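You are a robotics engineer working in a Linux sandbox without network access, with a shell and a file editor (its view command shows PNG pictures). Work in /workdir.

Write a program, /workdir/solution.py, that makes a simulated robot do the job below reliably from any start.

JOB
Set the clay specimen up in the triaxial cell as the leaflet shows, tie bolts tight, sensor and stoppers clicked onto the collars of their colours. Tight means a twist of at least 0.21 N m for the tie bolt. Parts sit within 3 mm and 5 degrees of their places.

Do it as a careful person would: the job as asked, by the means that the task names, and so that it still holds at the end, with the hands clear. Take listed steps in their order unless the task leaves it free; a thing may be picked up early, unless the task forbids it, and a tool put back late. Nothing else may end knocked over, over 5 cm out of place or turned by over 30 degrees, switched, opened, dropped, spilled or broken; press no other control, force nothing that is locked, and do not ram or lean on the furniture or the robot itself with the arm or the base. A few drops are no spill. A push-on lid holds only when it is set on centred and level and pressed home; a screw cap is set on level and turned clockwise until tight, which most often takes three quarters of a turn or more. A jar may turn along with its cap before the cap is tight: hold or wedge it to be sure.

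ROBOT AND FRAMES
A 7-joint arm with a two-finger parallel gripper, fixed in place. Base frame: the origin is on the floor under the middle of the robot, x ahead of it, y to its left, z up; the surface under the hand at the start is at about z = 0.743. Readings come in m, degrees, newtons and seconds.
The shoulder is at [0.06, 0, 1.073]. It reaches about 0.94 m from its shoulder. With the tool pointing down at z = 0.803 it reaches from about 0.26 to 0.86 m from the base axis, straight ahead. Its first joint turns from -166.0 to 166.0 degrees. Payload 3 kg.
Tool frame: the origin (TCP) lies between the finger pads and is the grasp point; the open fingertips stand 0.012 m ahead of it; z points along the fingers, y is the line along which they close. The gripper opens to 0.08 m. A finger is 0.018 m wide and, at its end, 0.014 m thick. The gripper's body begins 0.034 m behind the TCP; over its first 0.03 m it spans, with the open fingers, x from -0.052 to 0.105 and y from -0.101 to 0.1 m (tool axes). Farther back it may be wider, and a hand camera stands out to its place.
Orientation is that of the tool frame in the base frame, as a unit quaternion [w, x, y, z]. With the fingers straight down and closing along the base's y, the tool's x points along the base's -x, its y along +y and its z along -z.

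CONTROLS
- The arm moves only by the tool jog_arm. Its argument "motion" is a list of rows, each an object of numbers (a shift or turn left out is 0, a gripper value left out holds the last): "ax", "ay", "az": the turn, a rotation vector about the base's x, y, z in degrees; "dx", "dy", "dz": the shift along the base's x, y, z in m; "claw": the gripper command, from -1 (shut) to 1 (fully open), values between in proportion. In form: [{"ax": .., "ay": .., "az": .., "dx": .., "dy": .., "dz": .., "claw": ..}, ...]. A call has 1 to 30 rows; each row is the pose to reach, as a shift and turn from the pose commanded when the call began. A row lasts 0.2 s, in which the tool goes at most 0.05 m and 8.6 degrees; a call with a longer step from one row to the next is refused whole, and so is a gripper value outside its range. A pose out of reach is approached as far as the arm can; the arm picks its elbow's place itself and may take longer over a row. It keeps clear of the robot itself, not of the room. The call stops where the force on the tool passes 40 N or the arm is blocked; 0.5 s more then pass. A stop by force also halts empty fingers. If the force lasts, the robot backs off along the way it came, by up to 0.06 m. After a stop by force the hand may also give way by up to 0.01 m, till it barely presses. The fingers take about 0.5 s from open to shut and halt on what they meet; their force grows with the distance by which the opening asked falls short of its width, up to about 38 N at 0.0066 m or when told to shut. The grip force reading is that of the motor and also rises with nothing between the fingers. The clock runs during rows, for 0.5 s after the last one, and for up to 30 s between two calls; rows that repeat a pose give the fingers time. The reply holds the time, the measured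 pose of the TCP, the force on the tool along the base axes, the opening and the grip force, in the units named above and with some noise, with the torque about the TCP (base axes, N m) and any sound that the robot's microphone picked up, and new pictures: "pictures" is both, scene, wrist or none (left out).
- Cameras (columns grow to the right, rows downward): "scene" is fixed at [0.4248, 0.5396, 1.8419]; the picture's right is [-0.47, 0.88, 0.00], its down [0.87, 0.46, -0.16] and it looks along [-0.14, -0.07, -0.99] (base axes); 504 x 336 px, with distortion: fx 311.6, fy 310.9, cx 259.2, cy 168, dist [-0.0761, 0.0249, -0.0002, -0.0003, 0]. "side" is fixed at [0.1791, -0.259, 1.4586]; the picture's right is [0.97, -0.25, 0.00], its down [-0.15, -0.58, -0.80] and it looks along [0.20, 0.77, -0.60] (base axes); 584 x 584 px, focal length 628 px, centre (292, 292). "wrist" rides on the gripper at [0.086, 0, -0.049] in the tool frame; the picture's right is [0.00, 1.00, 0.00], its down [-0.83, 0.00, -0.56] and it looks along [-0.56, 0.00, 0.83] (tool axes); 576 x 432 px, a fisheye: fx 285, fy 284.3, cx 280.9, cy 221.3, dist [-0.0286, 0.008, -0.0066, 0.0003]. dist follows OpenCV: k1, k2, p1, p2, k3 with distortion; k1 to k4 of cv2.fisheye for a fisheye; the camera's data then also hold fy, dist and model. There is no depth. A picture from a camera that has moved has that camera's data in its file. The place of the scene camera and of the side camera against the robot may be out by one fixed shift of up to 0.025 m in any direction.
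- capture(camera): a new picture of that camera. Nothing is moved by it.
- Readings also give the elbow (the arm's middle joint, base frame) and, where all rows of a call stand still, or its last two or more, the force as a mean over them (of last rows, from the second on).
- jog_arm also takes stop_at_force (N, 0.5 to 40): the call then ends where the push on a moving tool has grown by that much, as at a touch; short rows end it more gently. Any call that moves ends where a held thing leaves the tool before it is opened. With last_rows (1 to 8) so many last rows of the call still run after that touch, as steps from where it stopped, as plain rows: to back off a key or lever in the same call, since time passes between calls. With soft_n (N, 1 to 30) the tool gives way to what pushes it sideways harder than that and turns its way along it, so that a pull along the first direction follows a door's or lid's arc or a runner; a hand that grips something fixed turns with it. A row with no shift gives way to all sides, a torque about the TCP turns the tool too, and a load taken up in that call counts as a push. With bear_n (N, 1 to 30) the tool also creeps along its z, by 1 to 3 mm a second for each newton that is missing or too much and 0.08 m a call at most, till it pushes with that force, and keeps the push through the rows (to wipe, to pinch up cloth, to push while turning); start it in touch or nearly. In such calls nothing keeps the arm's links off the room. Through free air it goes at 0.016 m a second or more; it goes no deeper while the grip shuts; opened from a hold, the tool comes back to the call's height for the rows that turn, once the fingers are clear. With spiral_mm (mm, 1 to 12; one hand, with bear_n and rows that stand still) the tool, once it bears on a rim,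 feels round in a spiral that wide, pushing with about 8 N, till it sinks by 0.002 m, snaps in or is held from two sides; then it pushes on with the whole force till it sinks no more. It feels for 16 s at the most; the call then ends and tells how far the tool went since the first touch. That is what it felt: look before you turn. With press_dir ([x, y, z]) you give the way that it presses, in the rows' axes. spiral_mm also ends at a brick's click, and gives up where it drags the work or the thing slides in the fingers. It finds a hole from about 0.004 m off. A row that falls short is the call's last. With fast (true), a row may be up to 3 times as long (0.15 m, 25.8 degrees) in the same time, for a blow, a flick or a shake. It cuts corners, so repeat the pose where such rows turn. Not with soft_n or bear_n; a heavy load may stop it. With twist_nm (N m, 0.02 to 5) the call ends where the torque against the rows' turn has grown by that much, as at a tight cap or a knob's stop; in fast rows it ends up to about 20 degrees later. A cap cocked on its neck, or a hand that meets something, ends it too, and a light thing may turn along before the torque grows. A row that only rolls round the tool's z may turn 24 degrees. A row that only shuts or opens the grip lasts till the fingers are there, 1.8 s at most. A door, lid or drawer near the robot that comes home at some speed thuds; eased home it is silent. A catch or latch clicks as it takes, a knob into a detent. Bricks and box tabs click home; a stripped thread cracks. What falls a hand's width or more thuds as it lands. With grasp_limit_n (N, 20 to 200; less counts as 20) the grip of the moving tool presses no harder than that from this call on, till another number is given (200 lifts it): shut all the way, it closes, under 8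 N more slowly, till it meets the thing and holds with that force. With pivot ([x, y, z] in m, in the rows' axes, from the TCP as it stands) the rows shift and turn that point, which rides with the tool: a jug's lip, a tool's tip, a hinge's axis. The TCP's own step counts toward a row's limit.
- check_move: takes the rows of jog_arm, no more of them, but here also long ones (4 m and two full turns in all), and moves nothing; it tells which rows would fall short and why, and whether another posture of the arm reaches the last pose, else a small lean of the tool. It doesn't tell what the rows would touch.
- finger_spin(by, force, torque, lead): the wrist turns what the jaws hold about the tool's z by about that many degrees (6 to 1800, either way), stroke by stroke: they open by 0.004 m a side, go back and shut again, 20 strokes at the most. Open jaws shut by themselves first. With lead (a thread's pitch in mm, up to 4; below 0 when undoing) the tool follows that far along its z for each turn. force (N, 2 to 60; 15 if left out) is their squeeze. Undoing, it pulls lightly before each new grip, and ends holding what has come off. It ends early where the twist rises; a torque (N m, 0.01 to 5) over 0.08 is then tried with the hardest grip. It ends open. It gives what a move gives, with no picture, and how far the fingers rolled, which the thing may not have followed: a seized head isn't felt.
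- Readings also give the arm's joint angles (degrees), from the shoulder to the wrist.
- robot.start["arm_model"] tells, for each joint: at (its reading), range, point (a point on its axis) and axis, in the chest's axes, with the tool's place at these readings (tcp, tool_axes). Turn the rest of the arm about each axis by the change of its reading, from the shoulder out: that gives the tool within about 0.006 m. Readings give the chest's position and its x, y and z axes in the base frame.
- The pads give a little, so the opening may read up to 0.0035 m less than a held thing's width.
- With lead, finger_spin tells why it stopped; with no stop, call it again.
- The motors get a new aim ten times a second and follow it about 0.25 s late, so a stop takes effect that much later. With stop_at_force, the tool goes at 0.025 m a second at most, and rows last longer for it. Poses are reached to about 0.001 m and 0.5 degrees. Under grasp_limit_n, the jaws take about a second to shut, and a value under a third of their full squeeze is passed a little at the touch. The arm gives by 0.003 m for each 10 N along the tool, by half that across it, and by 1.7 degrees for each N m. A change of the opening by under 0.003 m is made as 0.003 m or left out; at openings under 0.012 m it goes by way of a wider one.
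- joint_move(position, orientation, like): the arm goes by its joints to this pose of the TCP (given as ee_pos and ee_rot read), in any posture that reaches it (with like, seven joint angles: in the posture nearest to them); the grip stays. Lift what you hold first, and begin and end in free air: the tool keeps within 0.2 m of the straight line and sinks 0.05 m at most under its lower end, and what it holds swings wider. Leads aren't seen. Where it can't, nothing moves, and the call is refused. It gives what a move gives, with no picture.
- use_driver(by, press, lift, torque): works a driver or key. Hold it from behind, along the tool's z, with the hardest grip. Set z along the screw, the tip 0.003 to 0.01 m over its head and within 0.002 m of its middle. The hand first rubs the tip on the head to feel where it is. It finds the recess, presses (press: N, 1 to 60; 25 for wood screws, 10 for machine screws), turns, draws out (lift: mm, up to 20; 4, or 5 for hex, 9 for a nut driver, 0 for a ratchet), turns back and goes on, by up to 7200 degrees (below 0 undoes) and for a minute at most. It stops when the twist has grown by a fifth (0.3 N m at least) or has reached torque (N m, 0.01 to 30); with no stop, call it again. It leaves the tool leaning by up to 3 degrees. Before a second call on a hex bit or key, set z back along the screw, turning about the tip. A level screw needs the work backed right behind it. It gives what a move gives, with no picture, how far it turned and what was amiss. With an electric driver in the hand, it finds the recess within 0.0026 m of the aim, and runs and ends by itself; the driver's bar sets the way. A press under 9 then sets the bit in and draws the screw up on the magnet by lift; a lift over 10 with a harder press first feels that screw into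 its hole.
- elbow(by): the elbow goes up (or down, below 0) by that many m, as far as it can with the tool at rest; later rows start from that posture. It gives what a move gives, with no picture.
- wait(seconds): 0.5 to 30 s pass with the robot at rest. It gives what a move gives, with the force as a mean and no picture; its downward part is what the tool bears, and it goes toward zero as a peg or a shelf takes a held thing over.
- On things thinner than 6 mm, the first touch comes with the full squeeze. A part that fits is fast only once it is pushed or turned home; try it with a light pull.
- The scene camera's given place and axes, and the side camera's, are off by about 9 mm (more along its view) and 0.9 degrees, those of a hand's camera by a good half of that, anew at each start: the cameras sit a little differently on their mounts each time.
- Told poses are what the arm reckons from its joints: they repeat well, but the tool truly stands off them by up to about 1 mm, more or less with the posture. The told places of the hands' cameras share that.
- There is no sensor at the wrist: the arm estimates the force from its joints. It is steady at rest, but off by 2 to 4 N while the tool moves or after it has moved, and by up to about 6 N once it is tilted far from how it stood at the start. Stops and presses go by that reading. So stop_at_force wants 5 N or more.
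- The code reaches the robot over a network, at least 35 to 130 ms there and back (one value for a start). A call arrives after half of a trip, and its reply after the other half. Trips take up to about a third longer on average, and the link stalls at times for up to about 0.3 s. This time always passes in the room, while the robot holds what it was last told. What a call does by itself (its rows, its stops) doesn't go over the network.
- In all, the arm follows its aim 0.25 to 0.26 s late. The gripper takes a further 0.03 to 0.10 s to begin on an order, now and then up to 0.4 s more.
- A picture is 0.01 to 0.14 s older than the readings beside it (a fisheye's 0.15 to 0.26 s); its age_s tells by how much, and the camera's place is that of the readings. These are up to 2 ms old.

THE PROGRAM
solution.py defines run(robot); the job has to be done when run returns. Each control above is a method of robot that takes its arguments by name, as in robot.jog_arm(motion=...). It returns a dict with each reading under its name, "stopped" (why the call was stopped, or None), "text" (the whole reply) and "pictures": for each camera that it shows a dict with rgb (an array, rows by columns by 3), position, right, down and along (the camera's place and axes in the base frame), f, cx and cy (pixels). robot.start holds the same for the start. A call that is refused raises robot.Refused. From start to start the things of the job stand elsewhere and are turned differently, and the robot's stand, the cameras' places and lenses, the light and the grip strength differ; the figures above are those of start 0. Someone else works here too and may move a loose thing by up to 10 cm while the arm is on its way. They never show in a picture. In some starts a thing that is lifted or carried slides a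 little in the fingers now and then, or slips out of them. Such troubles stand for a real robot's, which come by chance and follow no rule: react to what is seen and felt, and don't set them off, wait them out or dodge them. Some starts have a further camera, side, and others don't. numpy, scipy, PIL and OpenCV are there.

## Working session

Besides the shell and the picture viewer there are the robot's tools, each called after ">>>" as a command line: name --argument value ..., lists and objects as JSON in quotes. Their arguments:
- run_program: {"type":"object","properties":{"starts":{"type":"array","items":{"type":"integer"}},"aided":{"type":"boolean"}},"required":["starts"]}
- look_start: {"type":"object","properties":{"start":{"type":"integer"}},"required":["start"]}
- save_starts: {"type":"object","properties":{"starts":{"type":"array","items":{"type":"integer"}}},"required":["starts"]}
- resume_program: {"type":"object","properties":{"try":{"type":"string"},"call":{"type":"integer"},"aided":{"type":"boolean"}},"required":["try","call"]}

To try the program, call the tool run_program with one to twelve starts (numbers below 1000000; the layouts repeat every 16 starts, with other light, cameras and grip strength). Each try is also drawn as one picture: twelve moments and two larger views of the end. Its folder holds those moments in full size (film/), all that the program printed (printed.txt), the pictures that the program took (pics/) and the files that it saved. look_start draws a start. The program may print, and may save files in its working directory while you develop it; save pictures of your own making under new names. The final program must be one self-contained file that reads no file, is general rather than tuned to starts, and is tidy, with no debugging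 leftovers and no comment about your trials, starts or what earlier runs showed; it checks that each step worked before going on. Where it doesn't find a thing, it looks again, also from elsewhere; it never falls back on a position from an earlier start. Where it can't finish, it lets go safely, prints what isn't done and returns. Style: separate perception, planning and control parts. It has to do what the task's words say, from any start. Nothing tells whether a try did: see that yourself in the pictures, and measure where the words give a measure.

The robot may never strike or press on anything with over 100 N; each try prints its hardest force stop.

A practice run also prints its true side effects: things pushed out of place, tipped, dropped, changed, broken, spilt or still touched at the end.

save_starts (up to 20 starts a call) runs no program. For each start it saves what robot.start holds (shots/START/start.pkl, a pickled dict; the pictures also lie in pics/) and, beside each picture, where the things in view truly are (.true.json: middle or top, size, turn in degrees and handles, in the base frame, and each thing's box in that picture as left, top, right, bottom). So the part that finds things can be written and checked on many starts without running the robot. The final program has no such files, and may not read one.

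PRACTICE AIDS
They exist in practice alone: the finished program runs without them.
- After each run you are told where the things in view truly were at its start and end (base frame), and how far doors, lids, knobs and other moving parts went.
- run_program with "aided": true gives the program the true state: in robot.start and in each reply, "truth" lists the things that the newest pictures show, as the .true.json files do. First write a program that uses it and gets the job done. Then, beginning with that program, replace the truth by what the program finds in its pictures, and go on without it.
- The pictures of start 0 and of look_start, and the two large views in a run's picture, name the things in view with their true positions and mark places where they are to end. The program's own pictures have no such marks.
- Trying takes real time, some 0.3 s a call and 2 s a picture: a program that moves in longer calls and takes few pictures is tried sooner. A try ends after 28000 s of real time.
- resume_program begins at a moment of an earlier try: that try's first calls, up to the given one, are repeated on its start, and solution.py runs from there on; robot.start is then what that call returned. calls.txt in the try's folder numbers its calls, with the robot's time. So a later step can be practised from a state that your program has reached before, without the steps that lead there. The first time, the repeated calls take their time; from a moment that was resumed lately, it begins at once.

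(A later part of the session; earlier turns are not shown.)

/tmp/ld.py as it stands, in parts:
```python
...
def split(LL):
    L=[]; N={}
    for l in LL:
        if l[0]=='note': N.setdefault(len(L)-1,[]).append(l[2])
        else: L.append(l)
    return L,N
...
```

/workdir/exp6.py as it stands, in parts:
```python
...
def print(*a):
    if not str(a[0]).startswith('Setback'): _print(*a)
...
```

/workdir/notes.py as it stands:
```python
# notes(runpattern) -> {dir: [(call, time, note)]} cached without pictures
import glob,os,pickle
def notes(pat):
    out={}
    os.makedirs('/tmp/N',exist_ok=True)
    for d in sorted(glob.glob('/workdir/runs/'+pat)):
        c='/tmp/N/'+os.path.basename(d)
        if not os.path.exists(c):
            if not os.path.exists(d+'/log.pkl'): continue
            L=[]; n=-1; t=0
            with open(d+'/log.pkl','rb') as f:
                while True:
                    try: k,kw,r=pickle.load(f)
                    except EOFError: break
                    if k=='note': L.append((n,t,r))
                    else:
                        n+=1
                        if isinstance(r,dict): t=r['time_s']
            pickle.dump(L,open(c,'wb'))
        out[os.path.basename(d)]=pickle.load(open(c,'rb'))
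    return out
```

>>> run_program --starts '[80,81,82,83,84,85,86,87,88,89,90,91]'

```text
start 80: the program ran to its end; ended at 1931 s after 724 calls; force stops 0; side effects: none; picture: runs/034_start80/film.png
truly, at the start (base frame, m): porous disc middle [0.556, 0.432, 0.768], turned 51.0 degrees; clay specimen middle [0.083, 0.642, 0.781], turned 117.0 degrees; porous disc middle [0.614, 0.384, 0.768], turned 51.0 degrees; top platen middle [0.005, 0.747, 0.751], turned 106.0 degrees; cell wall middle [0.208, 0.68, 0.808], turned -30.0 degrees; cell head middle [0.118, 0.816, 0.764], turned -39.0 degrees; loading piston middle [0.384, 0.214, 0.787], turned 72.0 degrees; steel ball middle [0.669, 0.34, 0.775], turned 51.0 degrees; tie bolt middle [0.617, 0.466, 0.841], turned 51.0 degrees; tie bolt middle [0.664, 0.428, 0.841], turned 51.0 degrees; tie bolt middle [0.71, 0.39, 0.841], turned 51.0 degrees; blue stopper middle [0.226, 0.442, 0.754], turned -19.0 degrees; pressure sensor middle [0.316, 0.36, 0.754], turned -45.0 degrees; red stopper middle [0.157, 0.548, 0.754], turned 16.0 degrees; cell base middle [0.35, 0.548, 0.766], turned -50.0 degrees
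truly, at the end (base frame, m): porous disc middle [0.366, 0.562, 0.791], turned 101.0 degrees; clay specimen middle [0.366, 0.562, 0.832], turned 98.0 degrees; porous disc middle [0.366, 0.562, 0.873], turned -108.0 degrees; top platen middle [0.366, 0.562, 0.884], turned 39.0 degrees; cell wall middle [0.365, 0.561, 0.839], turned 17.0 degrees; cell head middle [0.373, 0.567, 0.921], turned -50.0 degrees; loading piston middle [0.366, 0.561, 0.937], turned 159.0 degrees; steel ball middle [0.366, 0.561, 0.987], turned 168.0 degrees; tie bolt middle [0.413, 0.601, 0.85], turned -37.0 degrees; tie bolt middle [0.307, 0.582, 0.849], turned -74.0 degrees; tie bolt middle [0.376, 0.5, 0.849], turned 83.0 degrees; blue stopper middle [0.255, 0.534, 0.794], turned -137.0 degrees; pressure sensor middle [0.287, 0.496, 0.801], turned -107.0 degrees; red stopper middle [0.319, 0.457, 0.794], turned -64.0 degrees; cell base middle [0.349, 0.547, 0.766], turned -50.0 degrees
Setback while trying to set the blue stopper in: the blue stopper slipped out of the fingers.
The cell is set up.

start 81: the program ran to its end; ended at 1946 s after 751 calls; force stops 0; side effects: none; picture: runs/034_start81/film.png
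truly, at the start (base frame, m): porous disc middle [0.746, -0.217, 0.757], turned -11.0 degrees; clay specimen middle [0.599, 0.224, 0.77], turned 172.0 degrees; porous disc middle [0.732, -0.29, 0.757], turned -11.0 degrees; top platen middle [0.844, 0.339, 0.74], turned -160.0 degrees; cell wall middle [0.784, 0.209, 0.797], turned 156.0 degrees; cell head middle [0.64, 0.355, 0.753], turned 91.0 degrees; loading piston middle [0.513, -0.183, 0.777], turned 55.0 degrees; steel ball middle [0.718, -0.359, 0.764], turned -11.0 degrees; tie bolt middle [0.805, -0.254, 0.83], turned -11.0 degrees; tie bolt middle [0.794, -0.313, 0.83], turned -11.0 degrees; tie bolt middle [0.782, -0.372, 0.83], turned -11.0 degrees; blue stopper middle [0.54, -0.006, 0.743], turned 63.0 degrees; pressure sensor middle [0.496, -0.266, 0.743], turned 0.0 degrees; red stopper middle [0.661, -0.172, 0.743], turned 151.0 degrees
truly, at the end (base frame, m): porous disc middle [0.734, 0.022, 0.78], turned 98.0 degrees; clay specimen middle [0.735, 0.022, 0.821], turned 134.0 degrees; porous disc middle [0.736, 0.022, 0.862], turned -159.0 degrees; top platen middle [0.735, 0.022, 0.874], turned -20.0 degrees; cell wall middle [0.734, 0.022, 0.828], turned -77.0 degrees; cell head middle [0.728, 0.014, 0.91], turned 142.0 degrees; loading piston middle [0.734, 0.022, 0.926], turned 8.0 degrees; steel ball middle [0.735, 0.023, 0.977], turned -173.0 degrees; tie bolt middle [0.795, 0.014, 0.839], turned 138.0 degrees; tie bolt middle [0.71, 0.079, 0.839], turned 6.0 degrees; tie bolt middle [0.696, -0.027, 0.839], turned 55.0 degrees; blue stopper middle [0.639, 0.085, 0.783], turned 143.0 degrees; pressure sensor middle [0.633, 0.036, 0.79], turned -157.0 degrees; red stopper middle [0.626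, -0.014, 0.783], turned -101.0 degrees; cell base middle [0.713, 0.025, 0.755], turned -98.0 degrees
Setback while trying to set the loading piston in: the loading piston does not sit right.
The cell is set up.

start 82: the program ran to its end; ended at 1960 s after 743 calls; force stops 0; side effects: none; picture: runs/034_start82/film.png
truly, at the start (base frame, m): porous disc middle [0.672, 0.273, 0.756], turned 8.0 degrees; clay specimen middle [0.394, 0.783, 0.769], turned -136.0 degrees; porous disc middle [0.682, 0.199, 0.756], turned 8.0 degrees; top platen middle [0.375, 0.533, 0.739], turned -113.0 degrees; cell wall middle [0.46, 0.64, 0.796], turned -129.0 degrees; cell head middle [0.255, 0.734, 0.752], turned 23.0 degrees; loading piston middle [0.723, 0.062, 0.786], turned 116.0 degrees; steel ball middle [0.691, 0.129, 0.764], turned 8.0 degrees; tie bolt middle [0.74, 0.257, 0.829], turned 8.0 degrees; tie bolt middle [0.748, 0.197, 0.829], turned 8.0 degrees; tie bolt middle [0.756, 0.138, 0.829], turned 8.0 degrees; blue stopper middle [0.478, 0.31, 0.742], turned -85.0 degrees; pressure sensor middle [0.536, 0.346, 0.742], turned -151.0 degrees; red stopper middle [0.534, 0.188, 0.742], turned 43.0 degrees
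truly, at the end (base frame, m): porous disc middle [0.578, 0.502, 0.779], turned -162.0 degrees; clay specimen middle [0.578, 0.502, 0.82], turned -163.0 degrees; porous disc middle [0.578, 0.503, 0.862], turned -132.0 degrees; top platen middle [0.577, 0.502, 0.873], turned 53.0 degrees; cell wall middle [0.578, 0.503, 0.827], turned 10.0 degrees; cell head middle [0.569, 0.506, 0.909], turned 63.0 degrees; loading piston middle [0.578, 0.502, 0.925], turned 76.0 degrees; steel ball middle [0.578, 0.502, 0.976], turned 24.0 degrees; tie bolt middle [0.63, 0.536, 0.838], turned 118.0 degrees; tie bolt middle [0.523, 0.53, 0.838], turned -46.0 degrees; tie bolt middle [0.581, 0.44, 0.838], turned 39.0 degrees; blue stopper middle [0.465, 0.488, 0.782], turned -128.0 degrees; pressure sensor middle [0.492, 0.446, 0.789], turned -105.0 degrees; red stopper middle [0.52, 0.404, 0.782], turned -72.0 degrees; cell base middle [0.56, 0.49, 0.754], turned -57.0 degrees
The cell is set up.

start 83: the program ran to its end; ended at 1871 s after 684 calls; force stops 0; side effects: none; picture: runs/034_start83/film.png
truly, at the start (base frame, m): porous disc middle [0.565, 0.464, 0.771], turned 40.0 degrees; clay specimen middle [0.274, 0.433, 0.783], turned 114.0 degrees; porous disc middle [0.613, 0.407, 0.771], turned 40.0 degrees; top platen middle [0.203, 0.649, 0.753], turned -148.0 degrees; cell wall middle [0.265, 0.731, 0.81], turned -135.0 degrees; cell head middle [0.114, 0.84, 0.766], turned -143.0 degrees; loading piston middle [0.428, 0.413, 0.79], turned 75.0 degrees; steel ball middle [0.658, 0.353, 0.778], turned 40.0 degrees; tie bolt middle [0.631, 0.487, 0.844], turned 40.0 degrees; tie bolt middle [0.67, 0.441, 0.844], turned 40.0 degrees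; tie bolt middle [0.708, 0.395, 0.844], turned 40.0 degrees; blue stopper middle [0.455, 0.342, 0.756], turned 55.0 degrees; pressure sensor middle [0.362, 0.311, 0.756], turned 167.0 degrees; red stopper middle [0.481, 0.204, 0.756], turned 83.0 degrees; cell base middle [0.362, 0.569, 0.768], turned -47.0 degrees
truly, at the end (base frame, m): porous disc middle [0.378, 0.584, 0.794], turned 88.0 degrees; clay specimen middle [0.378, 0.584, 0.835], turned -173.0 degrees; porous disc middle [0.378, 0.584, 0.876], turned -106.0 degrees; top platen middle [0.377, 0.584, 0.887], turned 3.0 degrees; cell wall middle [0.378, 0.583, 0.841], turned -124.0 degrees; cell head middle [0.38, 0.574, 0.923], turned -166.0 degrees; loading piston middle [0.378, 0.584, 0.939], turned -16.0 degrees; steel ball middle [0.379, 0.584, 0.99], turned -137.0 degrees; tie bolt middle [0.422, 0.626, 0.852], turned -122.0 degrees; tie bolt middle [0.318, 0.601, 0.852], turned 40.0 degrees; tie bolt middle [0.392, 0.523, 0.852], turned 123.0 degrees; blue stopper middle [0.269, 0.55, 0.797], turned -106.0 degrees; pressure sensor middle [0.303, 0.513, 0.804], turned -91.0 degrees; red stopper middle [0.338, 0.477, 0.797], turned -61.0 degrees; cell base middle [0.362, 0.569, 0.768], turned -47.0 degrees
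Setback while trying to set the top platen in: the top platen had left its place.
The cell is set up.

start 84: the program ran to its end; ended at 1885 s after 693 calls; force stops 0; side effects: none; picture: runs/034_start84/film.png
truly, at the start (base frame, m): porous disc middle [0.591, 0.495, 0.765], turned 46.0 degrees; clay specimen middle [0.194, 0.739, 0.777], turned 139.0 degrees; porous disc middle [0.645, 0.443, 0.765], turned 46.0 degrees; top platen middle [0.379, 0.42, 0.747], turned 32.0 degrees; cell wall middle [0.311, 0.785, 0.804], turned 59.0 degrees; cell head middle [0.028, 0.827, 0.76], turned 133.0 degrees; loading piston middle [0.473, 0.471, 0.784], turned -1.0 degrees; steel ball middle [0.696, 0.394, 0.772], turned 46.0 degrees; tie bolt middle [0.655, 0.525, 0.838], turned 46.0 degrees; tie bolt middle [0.698, 0.483, 0.838], turned 46.0 degrees; tie bolt middle [0.741, 0.441, 0.838], turned 46.0 degrees; blue stopper middle [0.476, 0.539, 0.75], turned 113.0 degrees; pressure sensor middle [0.462, 0.33, 0.75], turned 118.0 degrees; red stopper middle [0.326, 0.503, 0.75], turned 0.0 degrees
truly, at the end (base frame, m): porous disc middle [0.411, 0.657, 0.788], turned 91.0 degrees; clay specimen middle [0.412, 0.656, 0.829], turned -103.0 degrees; porous disc middle [0.412, 0.656, 0.87], turned 76.0 degrees; top platen middle [0.411, 0.656, 0.881], turned -42.0 degrees; cell wall middle [0.411, 0.657, 0.835], turned -60.0 degrees; cell head middle [0.401, 0.66, 0.917], turned 75.0 degrees; loading piston middle [0.411, 0.657, 0.933], turned -28.0 degrees; steel ball middle [0.412, 0.657, 0.984], turned 113.0 degrees; tie bolt middle [0.455, 0.701, 0.846], turned 33.0 degrees; tie bolt middle [0.352, 0.673, 0.846], turned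 -177.0 degrees; tie bolt middle [0.428, 0.597, 0.846], turned 21.0 degrees; blue stopper middle [0.304, 0.62, 0.791], turned -120.0 degrees; pressure sensor middle [0.34, 0.584, 0.798], turned -90.0 degrees; red stopper middle [0.375, 0.549, 0.791], turned -60.0 degrees; cell base middle [0.396, 0.642, 0.762], turned -45.0 degrees
Setback while trying to set the tie bolt 2 in: the tie bolt 2 does not sit right.
The cell is set up.

start 85: the program ran to its end; ended at 1871 s after 733 calls; force stops 0; side effects: none; picture: runs/034_start85/film.png
truly, at the start (base frame, m): porous disc middle [0.45, 0.587, 0.763], turned 60.0 degrees; clay specimen middle [-0.118, 0.62, 0.775], turned -64.0 degrees; porous disc middle [0.515, 0.55, 0.763], turned 60.0 degrees; top platen middle [0.007, 0.563, 0.745], turned 133.0 degrees; cell wall middle [0.117, 0.748, 0.802], turned 145.0 degrees; cell head middle [-0.046, 0.772, 0.758], turned -50.0 degrees; loading piston middle [0.253, 0.366, 0.782], turned 62.0 degrees; steel ball middle [0.576, 0.515, 0.77], turned 60.0 degrees; tie bolt middle [0.504, 0.631, 0.836], turned 60.0 degrees; tie bolt middle [0.556, 0.601, 0.836], turned 60.0 degrees; tie bolt middle [0.608, 0.572, 0.836], turned 60.0 degrees; blue stopper middle [0.47, 0.344, 0.748], turned 55.0 degrees; pressure sensor middle [0.182, 0.475, 0.748], turned -158.0 degrees; red stopper middle [0.405, 0.484, 0.748], turned -100.0 degrees; cell base middle [0.222, 0.626, 0.76], turned -32.0 degrees; parts holder middle [0.537, 0.569, 0.76], turned -30.0 degrees
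truly, at the end (base frame, m): porous disc middle [0.234, 0.645, 0.786], turned 116.0 degrees; clay specimen middle [0.234, 0.644, 0.827], turned -66.0 degrees; porous disc middle [0.235, 0.646, 0.868], turned 88.0 degrees; top platen middle [0.235, 0.645, 0.879], turned -138.0 degrees; cell wall middle [0.234, 0.644, 0.833], turned 113.0 degrees; cell head middle [0.239, 0.653, 0.915], turned -32.0 degrees; loading piston middle [0.234, 0.645, 0.931], turned 34.0 degrees; steel ball middle [0.234, 0.645, 0.982], turned 75.0 degrees; tie bolt middle [0.266, 0.697, 0.844], turned -53.0 degrees; tie bolt middle [0.171, 0.647, 0.844], turned 57.0 degrees; tie bolt middle [0.263, 0.59, 0.844], turned 84.0 degrees; blue stopper middle [0.137, 0.584, 0.789], turned -108.0 degrees; pressure sensor middle [0.179, 0.558, 0.796], turned -65.0 degrees; red stopper middle [0.222, 0.531, 0.789], turned -36.0 degrees; cell base middle [0.222, 0.626, 0.76], turned -32.0 degrees
The cell is set up.

start 86: the program ran to its end; ended at 1841 s after 691 calls; force stops 0; side effects: none; picture: runs/034_start86/film.png
truly, at the start (base frame, m): porous disc middle [0.505, -0.443, 0.774], turned -33.0 degrees; clay specimen middle [0.412, -0.318, 0.787], turned 30.0 degrees; porous disc middle [0.464, -0.506, 0.774], turned -33.0 degrees; top platen middle [0.744, 0.105, 0.757], turned -164.0 degrees; cell wall middle [0.925, 0.019, 0.814], turned 49.0 degrees; cell head middle [0.72, -0.064, 0.77], turned -92.0 degrees; loading piston middle [0.38, -0.382, 0.793], turned -47.0 degrees; steel ball middle [0.426, -0.565, 0.781], turned -33.0 degrees; tie bolt middle [0.546, -0.5, 0.847], turned -33.0 degrees; tie bolt middle [0.513, -0.55, 0.847], turned -33.0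 degrees; tie bolt middle [0.481, -0.6, 0.847], turned -33.0 degrees; blue stopper middle [0.576, -0.351, 0.76], turned -49.0 degrees; pressure sensor middle [0.438, -0.196, 0.76], turned 24.0 degrees; red stopper middle [0.49, -0.132, 0.76], turned 19.0 degrees; cell base middle [0.621, -0.239, 0.772], turned -123.0 degrees
truly, at the end (base frame, m): porous disc middle [0.64, -0.251, 0.797], turned 87.0 degrees; clay specimen middle [0.639, -0.25, 0.838], turned 12.0 degrees; porous disc middle [0.639, -0.25, 0.879], turned 147.0 degrees; top platen middle [0.64, -0.251, 0.89], turned 175.0 degrees; cell wall middle [0.639, -0.251, 0.845], turned 169.0 degrees; cell head middle [0.647, -0.256, 0.927], turned -123.0 degrees; loading piston middle [0.64, -0.251, 0.943], turned -5.0 degrees; steel ball middle [0.641, -0.251, 0.994], turned 138.0 degrees; tie bolt middle [0.691, -0.284, 0.856], turned -160.0 degrees; tie bolt middle [0.642, -0.188, 0.856], turned 15.0 degrees; tie bolt middle [0.584, -0.279, 0.856], turned 7.0 degrees; blue stopper middle [0.58, -0.153, 0.8], turned 76.0 degrees; pressure sensor middle [0.553, -0.195, 0.807], turned 178.0 degrees; red stopper middle [0.526, -0.237, 0.8], turned -137.0 degrees; cell base middle [0.621, -0.239, 0.772], turned -123.0 degrees
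The cell is set up.

start 87: the program ran to its end; ended at 1782 s after 659 calls; force stops 0; side effects: none; picture: runs/034_start87/film.png
truly, at the start (base frame, m): porous disc middle [0.567, 0.302, 0.759], turned 37.0 degrees; clay specimen middle [0.208, 0.571, 0.772], turned 5.0 degrees; porous disc middle [0.613, 0.243, 0.759], turned 37.0 degrees; top platen middle [0.437, 0.287, 0.742], turned 47.0 degrees; cell wall middle [0.395, 0.682, 0.799], turned 123.0 degrees; cell head middle [0.237, 0.749, 0.755], turned 39.0 degrees; loading piston middle [0.806, 0.312, 0.778], turned 73.0 degrees; steel ball middle [0.655, 0.187, 0.766], turned 37.0 degrees; tie bolt middle [0.634, 0.322, 0.832], turned 37.0 degrees; tie bolt middle [0.671, 0.274, 0.832], turned 38.0 degrees; tie bolt middle [0.707, 0.227, 0.832], turned 37.0 degrees; blue stopper middle [0.294, 0.372, 0.745], turned 13.0 degrees; pressure sensor middle [0.474, 0.112, 0.745], turned -175.0 degrees; red stopper middle [0.444, 0.181, 0.745], turned -34.0 degrees; cell base middle [0.428, 0.483, 0.757], turned -57.0 degrees
truly, at the end (base frame, m): porous disc middle [0.447, 0.495, 0.782], turned -119.0 degrees; clay specimen middle [0.446, 0.494, 0.823], turned 36.0 degrees; porous disc middle [0.446, 0.494, 0.864], turned -118.0 degrees; top platen middle [0.446, 0.494, 0.875], turned 125.0 degrees; cell wall middle [0.447, 0.494, 0.83], turned 110.0 degrees; cell head middle [0.455, 0.499, 0.912], turned -58.0 degrees; loading piston middle [0.446, 0.494, 0.928], turned -133.0 degrees; steel ball middle [0.447, 0.495, 0.979], turned -155.0 degrees; tie bolt middle [0.499, 0.527, 0.841], turned 117.0 degrees; tie bolt middle [0.392, 0.523, 0.841], turned -106.0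 degrees; tie bolt middle [0.449, 0.432, 0.841], turned 63.0 degrees; blue stopper middle [0.334, 0.481, 0.785], turned -148.0 degrees; pressure sensor middle [0.36, 0.439, 0.792], turned -103.0 degrees; red stopper middle [0.387, 0.397, 0.785], turned -73.0 degrees; cell base middle [0.428, 0.482, 0.757], turned -58.0 degrees
The cell is set up.

start 88: the program ran to its end; ended at 1774 s after 669 calls; force stops 0; side effects: none; picture: runs/034_start88/film.png
truly, at the start (base frame, m): porous disc middle [0.58, 0.483, 0.762], turned 43.0 degrees; clay specimen middle [0.156, 0.564, 0.775], turned -145.0 degrees; porous disc middle [0.631, 0.428, 0.762], turned 43.0 degrees; top platen middle [0.109, 0.62, 0.745], turned 157.0 degrees; cell wall middle [0.233, 0.684, 0.802], turned -78.0 degrees; cell head middle [0.106, 0.83, 0.758], turned 17.0 degrees; loading piston middle [0.26, 0.467, 0.781], turned 43.0 degrees; steel ball middle [0.678, 0.376, 0.769], turned 43.0 degrees; tie bolt middle [0.645, 0.509, 0.835], turned 43.0 degrees; tie bolt middle [0.686, 0.464, 0.835], turned 43.0 degrees; tie bolt middle [0.726, 0.42, 0.835], turned 42.0 degrees; blue stopper middle [0.478, 0.238, 0.748], turned -6.0 degrees; pressure sensor middle [0.392, 0.294, 0.748], turned -169.0 degrees; red stopper middle [0.377, 0.418, 0.748], turned 95.0 degrees; parts holder middle [0.658, 0.439, 0.759], turned -47.0 degrees
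truly, at the end (base frame, m): porous disc middle [0.372, 0.584, 0.785], turned -171.0 degrees; clay specimen middle [0.373, 0.584, 0.826], turned -121.0 degrees; porous disc middle [0.374, 0.584, 0.867], turned -110.0 degrees; top platen middle [0.374, 0.584, 0.878], turned 106.0 degrees; cell wall middle [0.373, 0.584, 0.833], turned -5.0 degrees; cell head middle [0.381, 0.59, 0.915], turned -51.0 degrees; loading piston middle [0.373, 0.584, 0.931], turned 128.0 degrees; steel ball middle [0.373, 0.584, 0.981], turned -159.0 degrees; tie bolt middle [0.421, 0.623, 0.844], turned -69.0 degrees; tie bolt middle [0.315, 0.606, 0.843], turned 3.0 degrees; tie bolt middle [0.383, 0.523, 0.843], turned 62.0 degrees; blue stopper middle [0.262, 0.558, 0.788], turned -126.0 degrees; pressure sensor middle [0.294, 0.519, 0.795], turned -96.0 degrees; red stopper middle [0.326, 0.481, 0.788], turned -65.0 degrees; cell base middle [0.356, 0.57, 0.76], turned -50.0 degrees
The cell is set up.

start 89: the program ran to its end; ended at 2033 s after 787 calls; force stops 0; side effects: none; picture: runs/034_start89/film.png
truly, at the start (base frame, m): porous disc middle [0.625, 0.519, 0.775], turned 20.0 degrees; clay specimen middle [0.322, 0.778, 0.788], turned -51.0 degrees; porous disc middle [0.651, 0.449, 0.775], turned 20.0 degrees; top platen middle [0.106, 0.636, 0.758], turned 151.0 degrees; cell wall middle [0.246, 0.691, 0.815], turned 43.0 degrees; cell head middle [0.152, 0.834, 0.771], turned -13.0 degrees; loading piston middle [0.545, 0.592, 0.794], turned 21.0 degrees; steel ball middle [0.676, 0.383, 0.782], turned 20.0 degrees; tie bolt middle [0.695, 0.518, 0.848], turned 20.0 degrees; tie bolt middle [0.716, 0.462, 0.848], turned 20.0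 degrees; tie bolt middle [0.737, 0.406, 0.848], turned 20.0 degrees; blue stopper middle [0.443, 0.34, 0.761], turned -146.0 degrees; pressure sensor middle [0.614, 0.277, 0.761], turned -97.0 degrees; red stopper middle [0.214, 0.513, 0.761], turned 66.0 degrees
truly, at the end (base frame, m): porous disc middle [0.401, 0.618, 0.798], turned 136.0 degrees; clay specimen middle [0.4, 0.616, 0.839], turned 116.0 degrees; porous disc middle [0.4, 0.616, 0.88], turned -122.0 degrees; top platen middle [0.4, 0.615, 0.891], turned 3.0 degrees; cell wall middle [0.401, 0.617, 0.846], turned 11.0 degrees; cell head middle [0.407, 0.624, 0.928], turned -45.0 degrees; loading piston middle [0.4, 0.617, 0.944], turned -128.0 degrees; steel ball middle [0.401, 0.618, 0.994], turned -169.0 degrees; tie bolt middle [0.444, 0.661, 0.857], turned 38.0 degrees; tie bolt middle [0.341, 0.633, 0.856], turned 18.0 degrees; tie bolt middle [0.417, 0.557, 0.856], turned 58.0 degrees; blue stopper middle [0.293, 0.58, 0.801], turned -105.0 degrees; pressure sensor middle [0.328, 0.545, 0.808], turned -79.0 degrees; red stopper middle [0.364, 0.51, 0.801], turned -49.0 degrees; cell base middle [0.385, 0.602, 0.773], turned -45.0 degrees
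Setback while trying to set the tie bolt 2 in: the tie bolt 2 slipped out of the fingers.
The cell is set up.

start 90: the program ran to its end; ended at 2060 s after 835 calls; force stops 0; side effects: none; picture: runs/034_start90/film.png
truly, at the start (base frame, m): porous disc middle [0.628, -0.214, 0.775], turned -29.0 degrees; clay specimen middle [0.586, 0.099, 0.788], turned 26.0 degrees; porous disc middle [0.592, -0.28, 0.775], turned -29.0 degrees; top platen middle [0.668, 0.233, 0.758], turned 82.0 degrees; cell wall middle [0.808, 0.135, 0.815], turned 78.0 degrees; cell head middle [0.873, 0.279, 0.771], turned -126.0 degrees; loading piston middle [0.502, -0.283, 0.794], turned 90.0 degrees; steel ball middle [0.558, -0.341, 0.782], turned -29.0 degrees; tie bolt middle [0.673, -0.268, 0.848], turned -29.0 degrees; tie bolt middle [0.643, -0.32, 0.848], turned -29.0 degrees; tie bolt middle [0.615, -0.373, 0.848], turned -29.0 degrees; blue stopper middle [0.526, -0.204, 0.761], turned 174.0 degrees; pressure sensor middle [0.452, -0.111, 0.761], turned -78.0 degrees; red stopper middle [0.528, -0.048, 0.761], turned -169.0 degrees
truly, at the end (base frame, m): porous disc middle [0.712, -0.07, 0.798], turned 180.0 degrees; clay specimen middle [0.712, -0.071, 0.839], turned 118.0 degrees; porous disc middle [0.712, -0.071, 0.88], turned 165.0 degrees; top platen middle [0.711, -0.071, 0.891], turned -175.0 degrees; cell wall middle [0.711, -0.07, 0.846], turned -146.0 degrees; cell head middle [0.711, -0.06, 0.928], turned -1.0 degrees; loading piston middle [0.711, -0.07, 0.944], turned -150.0 degrees; steel ball middle [0.711, -0.07, 0.995], turned -3.0 degrees; tie bolt middle [0.765, -0.102, 0.857], turned 1.0 degrees; tie bolt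 middle [0.712, -0.008, 0.857], turned -109.0 degrees; tie bolt middle [0.657, -0.101, 0.857], turned -19.0 degrees; blue stopper middle [0.648, 0.025, 0.801], turned 117.0 degrees; pressure sensor middle [0.623, -0.018, 0.808], turned -160.0 degrees; red stopper middle [0.598, -0.062, 0.801], turned -94.0 degrees; cell base middle [0.693, -0.059, 0.773], turned -120.0 degrees
Setback while trying to set the pressure sensor in: the pressure sensor slipped out of the fingers.
Setback while trying to check the cell: the arm was stopped: stopped in row 1: the held thing left the tool; the commanded pose is now the measured one.
Setback while trying to set the red stopper in: the red stopper slipped out of the fingers.
The cell is set up.

start 91: the program ran to its end; ended at 2014 s after 756 calls; force stops 0; side effects: none; picture: runs/034_start91/film.png
truly, at the start (base frame, m): porous disc middle [0.591, 0.361, 0.755], turned 28.0 degrees; clay specimen middle [0.241, 0.497, 0.768], turned 13.0 degrees; porous disc middle [0.626, 0.295, 0.755], turned 28.0 degrees; top platen middle [0.264, 0.623, 0.738], turned -159.0 degrees; cell wall middle [0.381, 0.687, 0.795], turned 26.0 degrees; cell head middle [0.22, 0.798, 0.751], turned -81.0 degrees; loading piston middle [0.455, 0.358, 0.775], turned -88.0 degrees; steel ball middle [0.659, 0.234, 0.762], turned 28.0 degrees; tie bolt middle [0.66, 0.37, 0.828], turned 28.0 degrees; tie bolt middle [0.688, 0.317, 0.828], turned 28.0 degrees; tie bolt middle [0.716, 0.265, 0.828], turned 28.0 degrees; blue stopper middle [0.401, 0.34, 0.741], turned 24.0 degrees; pressure sensor middle [0.535, 0.203, 0.741], turned 113.0 degrees; red stopper middle [0.533, 0.105, 0.741], turned 29.0 degrees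; parts holder middle [0.655, 0.3, 0.753], turned -62.0 degrees
truly, at the end (base frame, m): porous disc middle [0.451, 0.513, 0.778], turned 62.0 degrees; clay specimen middle [0.452, 0.514, 0.819], turned 29.0 degrees; porous disc middle [0.452, 0.513, 0.861], turned -134.0 degrees; top platen middle [0.452, 0.513, 0.872], turned -53.0 degrees; cell wall middle [0.452, 0.514, 0.826], turned 175.0 degrees; cell head middle [0.443, 0.519, 0.908], turned 60.0 degrees; loading piston middle [0.451, 0.514, 0.924], turned 48.0 degrees; steel ball middle [0.452, 0.515, 0.975], turned -24.0 degrees; tie bolt middle [0.505, 0.545, 0.837], turned 54.0 degrees; tie bolt middle [0.397, 0.545, 0.837], turned 7.0 degrees; tie bolt middle [0.451, 0.452, 0.837], turned 56.0 degrees; blue stopper middle [0.338, 0.506, 0.781], turned -135.0 degrees; pressure sensor middle [0.363, 0.463, 0.788], turned -115.0 degrees; red stopper middle [0.388, 0.419, 0.781], turned -74.0 degrees; cell base middle [0.433, 0.503, 0.753], turned -60.0 degrees
Setback while trying to set the tie bolt 2 in: the tie bolt 2 does not sit right.
The cell is set up.
```

```bash
cd /workdir; mkdir -p old/v10 && cp src/* solution.py old/v10/; ls runs/034_start89 runs/034_start89/film; ls runs/034_start89/pics | wc -l; head -3 runs/034_start89/calls.txt
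```

```text
runs/034_start89:
calls.txt
film
film.png
pics
printed.txt
solution.py

runs/034_start89/film:
00_0s.png
01_34s.png
02_122s.png
03_180s.png
04_254s.png
05_391s.png
06_543s.png
07_888s.png
08_1137s.png
09_1398s.png
10_1770s.png
11_2033s.png
514
1 1.0 s jog_arm
2 4.7 s joint_move
3 5.6 s jog_arm
```

View /workdir/runs/034_start89/film.png

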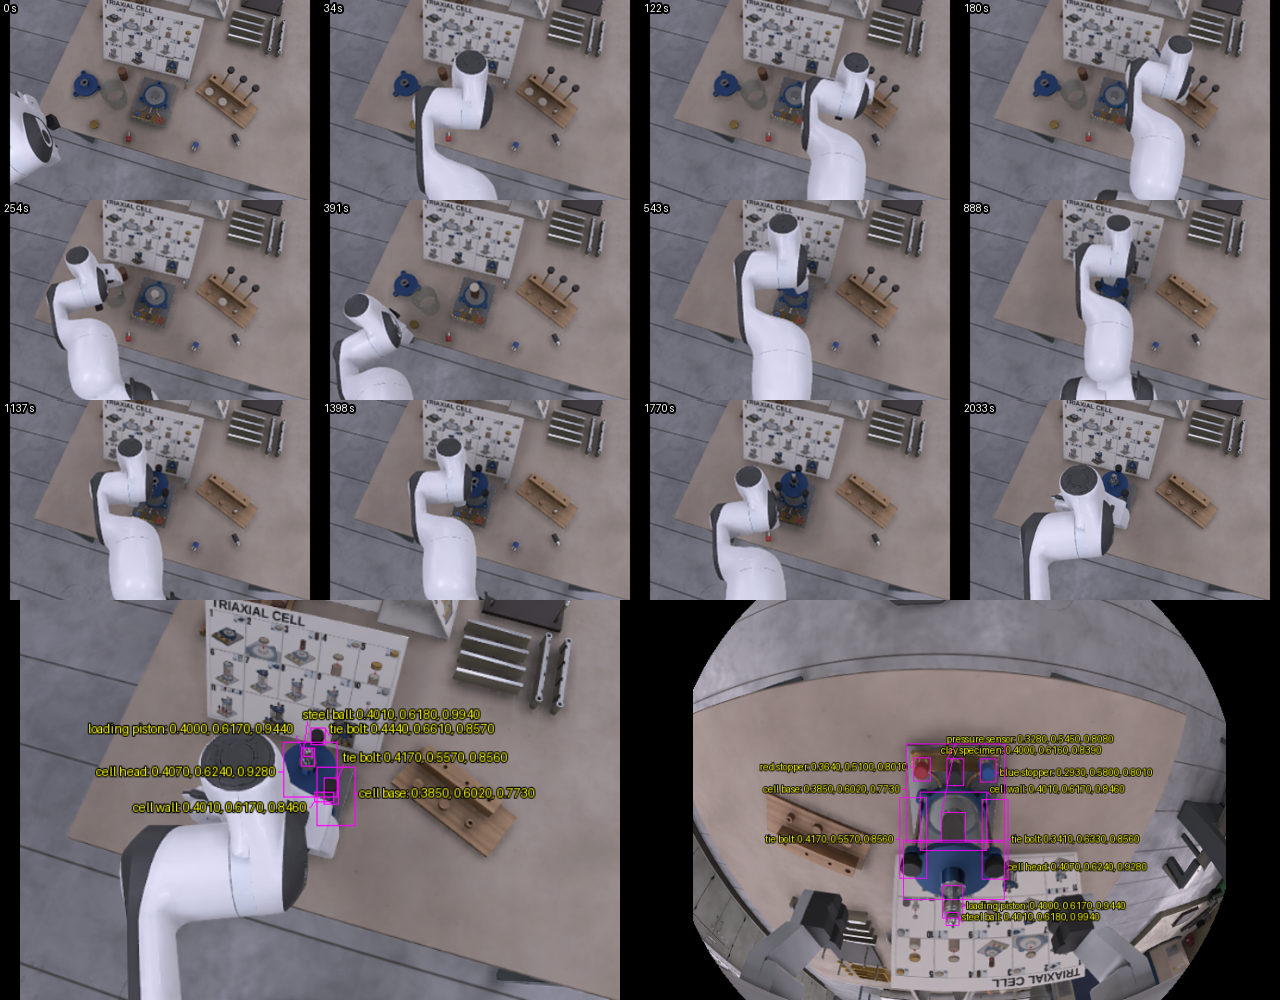

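```bash
cd /workdir && cat > /tmp/m1.py <<'E'
import numpy as np
# disc, specimen, disc, platen, wall, piston, ball | bolts | blue, sensor, red | base, yaw
D={80:"366 562 791 366 562 832 366 562 873 366 562 884 365 561 839 366 561 937 366 561 987 413 601 850 307 582 849 376 500 849 255 534 794 287 496 801 319 457 794 349 547 766",
81:"734 22 780 735 22 821 736 22 862 735 22 874 734 22 828 734 22 926 735 23 977 795 14 839 710 79 839 696 -27 839 639 85 783 633 36 790 626 -14 783 713 25 755",
82:"578 502 779 578 502 820 578 503 862 577 502 873 578 503 827 578 502 925 578 502 976 630 536 838 523 530 838 581 440 838 465 488 782 492 446 789 520 404 782 560 490 754",
83:"378 584 794 378 584 835 378 584 876 377 584 887 378 583 841 378 584 939 379 584 990 422 626 852 318 601 852 392 523 852 269 550 797 303 513 804 338 477 797 362 569 768",
84:"411 657 788 412 656 829 412 656 870 411 656 881 411 657 835 411 657 933 412 657 984 455 701 846 352 673 846 428 597 846 304 620 791 340 584 798 375 549 791 396 642 762",
85:"234 645 786 234 644 827 235 646 868 235 645 879 234 644 833 234 645 931 234 645 982 266 697 844 171 647 844 263 590 844 137 584 789 179 558 796 222 531 789 222 626 760",
86:"640 -251 797 639 -250 838 639 -250 879 640 -251 890 639 -251 845 640 -251 943 641 -251 994 691 -284 856 642 -188 856 584 -279 856 580 -153 800 553 -195 807 526 -237 800 621 -239 772",
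87:"447 495 782 446 494 823 446 494 864 446 494 875 447 494 830 446 494 928 447 495 979 499 527 841 392 523 841 449 432 841 334 481 785 360 439 792 387 397 785 428 482 757",
88:"372 584 785 373 584 826 374 584 867 374 584 878 373 584 833 373 584 931 373 584 981 421 623 844 315 606 843 383 523 843 262 558 788 294 519 795 326 481 788 356 570 760",
89:"401 618 798 400 616 839 400 616 880 400 615 891 401 617 846 400 617 944 401 618 994 444 661 857 341 633 856 417 557 856 293 580 801 328 545 808 364 510 801 385 602 773",
90:"712 -70 798 712 -71 839 712 -71 880 711 -71 891 711 -70 846 711 -70 944 711 -70 995 765 -102 857 712 -8 857 657 -101 857 648 25 801 623 -18 808 598 -62 801 693 -59 773",
91:"451 513 778 452 514 819 452 513 861 452 513 872 452 514 826 451 514 924 452 515 975 505 545 837 397 545 837 451 452 837 338 506 781 363 463 788 388 419 781 433 503 753"}
Z=np.array([25,66,107,118,73,171,222,84,84,84,28,35,28])
for s,t in D.items():
    P=np.array(t.split(),float).reshape(-1,3); c=P[7:10,:2].mean(0); y=(P[7,:2]-P[8:10,:2].mean(0)); y/=np.linalg.norm(y); x=np.array([y[1],-y[0]])
    pl=[np.linalg.norm(P[10+i,:2]-(c+x*dx-y*102)) for i,dx in enumerate((-50,0,50))]
    print(s,'axis',np.linalg.norm(P[:7,:2]-c,axis=1).round(1),'plugs',np.round(pl,1),'dz',np.abs(P[:13,2]-P[13,2]-Z).max())
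E
python3 /tmp/m1.py; python3 - <<'E'
import sys; sys.path.insert(0,'/workdir')
from notes import notes
import numpy as np,collections
R=collections.defaultdict(list)
for pat in ('024*','028*','029*','030*'):
    for run,ns in notes(pat).items():
        for c,t,n in ns:
            if n[0]=='seat' and any(w in n[1] for w in('disc','spec','platen')): R[n[1]].append(round(float(np.hypot(*n[3][1][:2])),1))
for k,v in R.items(): print(k,sorted(v))
E
```

```text
80 axis [1.2 1.2 1.2 1.2 0.3 0.7 0.7] plugs [0.3 0.6 0.4] dz 1.0
81 axis [0.3 1.3 2.3 1.3 0.3 0.3 1.7] plugs [0.2 0.9 0.4] dz 1.0
82 axis [0. 0. 1. 1. 1. 0. 0.] plugs [0.3 0.7 0.3] dz 1.0
83 axis [0.9 0.9 0.9 0.7 0.7 0.9 1.8] plugs [1.  0.6 0.3] dz 1.0
84 axis [0.7 1.1 1.1 1.2 0.7 0.7 0.3] plugs [0.8 0.3 0.8] dz 1.0
85 axis [0.7 0.9 2.1 1.7 0.9 0.7 0.7] plugs [0.6 0.4 0.7] dz 1.0
86 axis [1.2 0.3 0.3 1.2 0.7 1.2 2.1] plugs [0.6 0.4 0.2] dz 0.0
87 axis [1.1 0.7 0.7 0.7 0.3 0.7 1.1] plugs [0.9 0.7 0.3] dz 0.0
88 axis [1. 0. 1. 1. 0. 0. 0.] plugs [0.6 0.7 0.6] dz 1.0
89 axis [1.1 1.2 1.2 2.1 0.3 0.7 1.1] plugs [0.8 1.3 1. ] dz 1.0
90 axis [0.7 0.9 0.9 0.7 0.5 0.5 0.5] plugs [1.  0.7 0.4] dz 0.0
91 axis [1.  1.  1.4 1.4 1.  0.  1.4] plugs [0.7 0.5 1. ] dz 1.0
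lower porous disc [0.0, 0.1, 0.4, 0.4, 0.4, 0.4, 0.4, 0.5, 0.5, 0.5, 0.5, 0.5, 0.6, 0.6, 0.6, 0.6, 0.6, 0.6, 0.7, 0.7, 0.8, 0.8, 0.8, 0.9, 0.9, 0.9, 0.9, 0.9, 1.0, 1.0, 1.0, 1.1, 1.1, 1.1, 1.2, 1.2, 1.2, 1.3, 1.3, 1.4, 1.5, 1.5, 1.5, 1.6, 1.6, 1.7, 1.7, 1.7, 1.7, 2.3]
clay specimen [0.1, 0.1, 0.2, 0.2, 0.2, 0.3, 0.3, 0.4, 0.4, 0.4, 0.4, 0.4, 0.4, 0.5, 0.6, 0.6, 0.6, 0.6, 0.6, 0.7, 0.7, 0.7, 0.7, 0.7, 0.7, 0.7, 0.8, 0.8, 0.8, 0.9, 1.0, 1.0]
upper porous disc [0.0, 0.1, 0.2, 0.3, 0.3, 0.4, 0.4, 0.4, 0.4, 0.5, 0.6, 0.6, 0.6, 0.6, 0.6, 0.6, 0.6, 0.7, 0.7, 0.8, 0.8, 0.8, 0.9, 0.9, 1.0, 1.0, 1.0, 1.2, 1.2, 1.4, 1.5, 1.7]
top platen [0.2, 0.2, 0.2, 0.3, 0.3, 0.3, 0.3, 0.3, 0.4, 0.4, 0.4, 0.4, 0.5, 0.5, 0.6, 0.7, 0.8, 0.8, 0.8, 0.8, 0.9, 0.9, 0.9, 0.9, 0.9, 1.1, 1.1, 1.1, 1.2, 1.3, 1.3]
```

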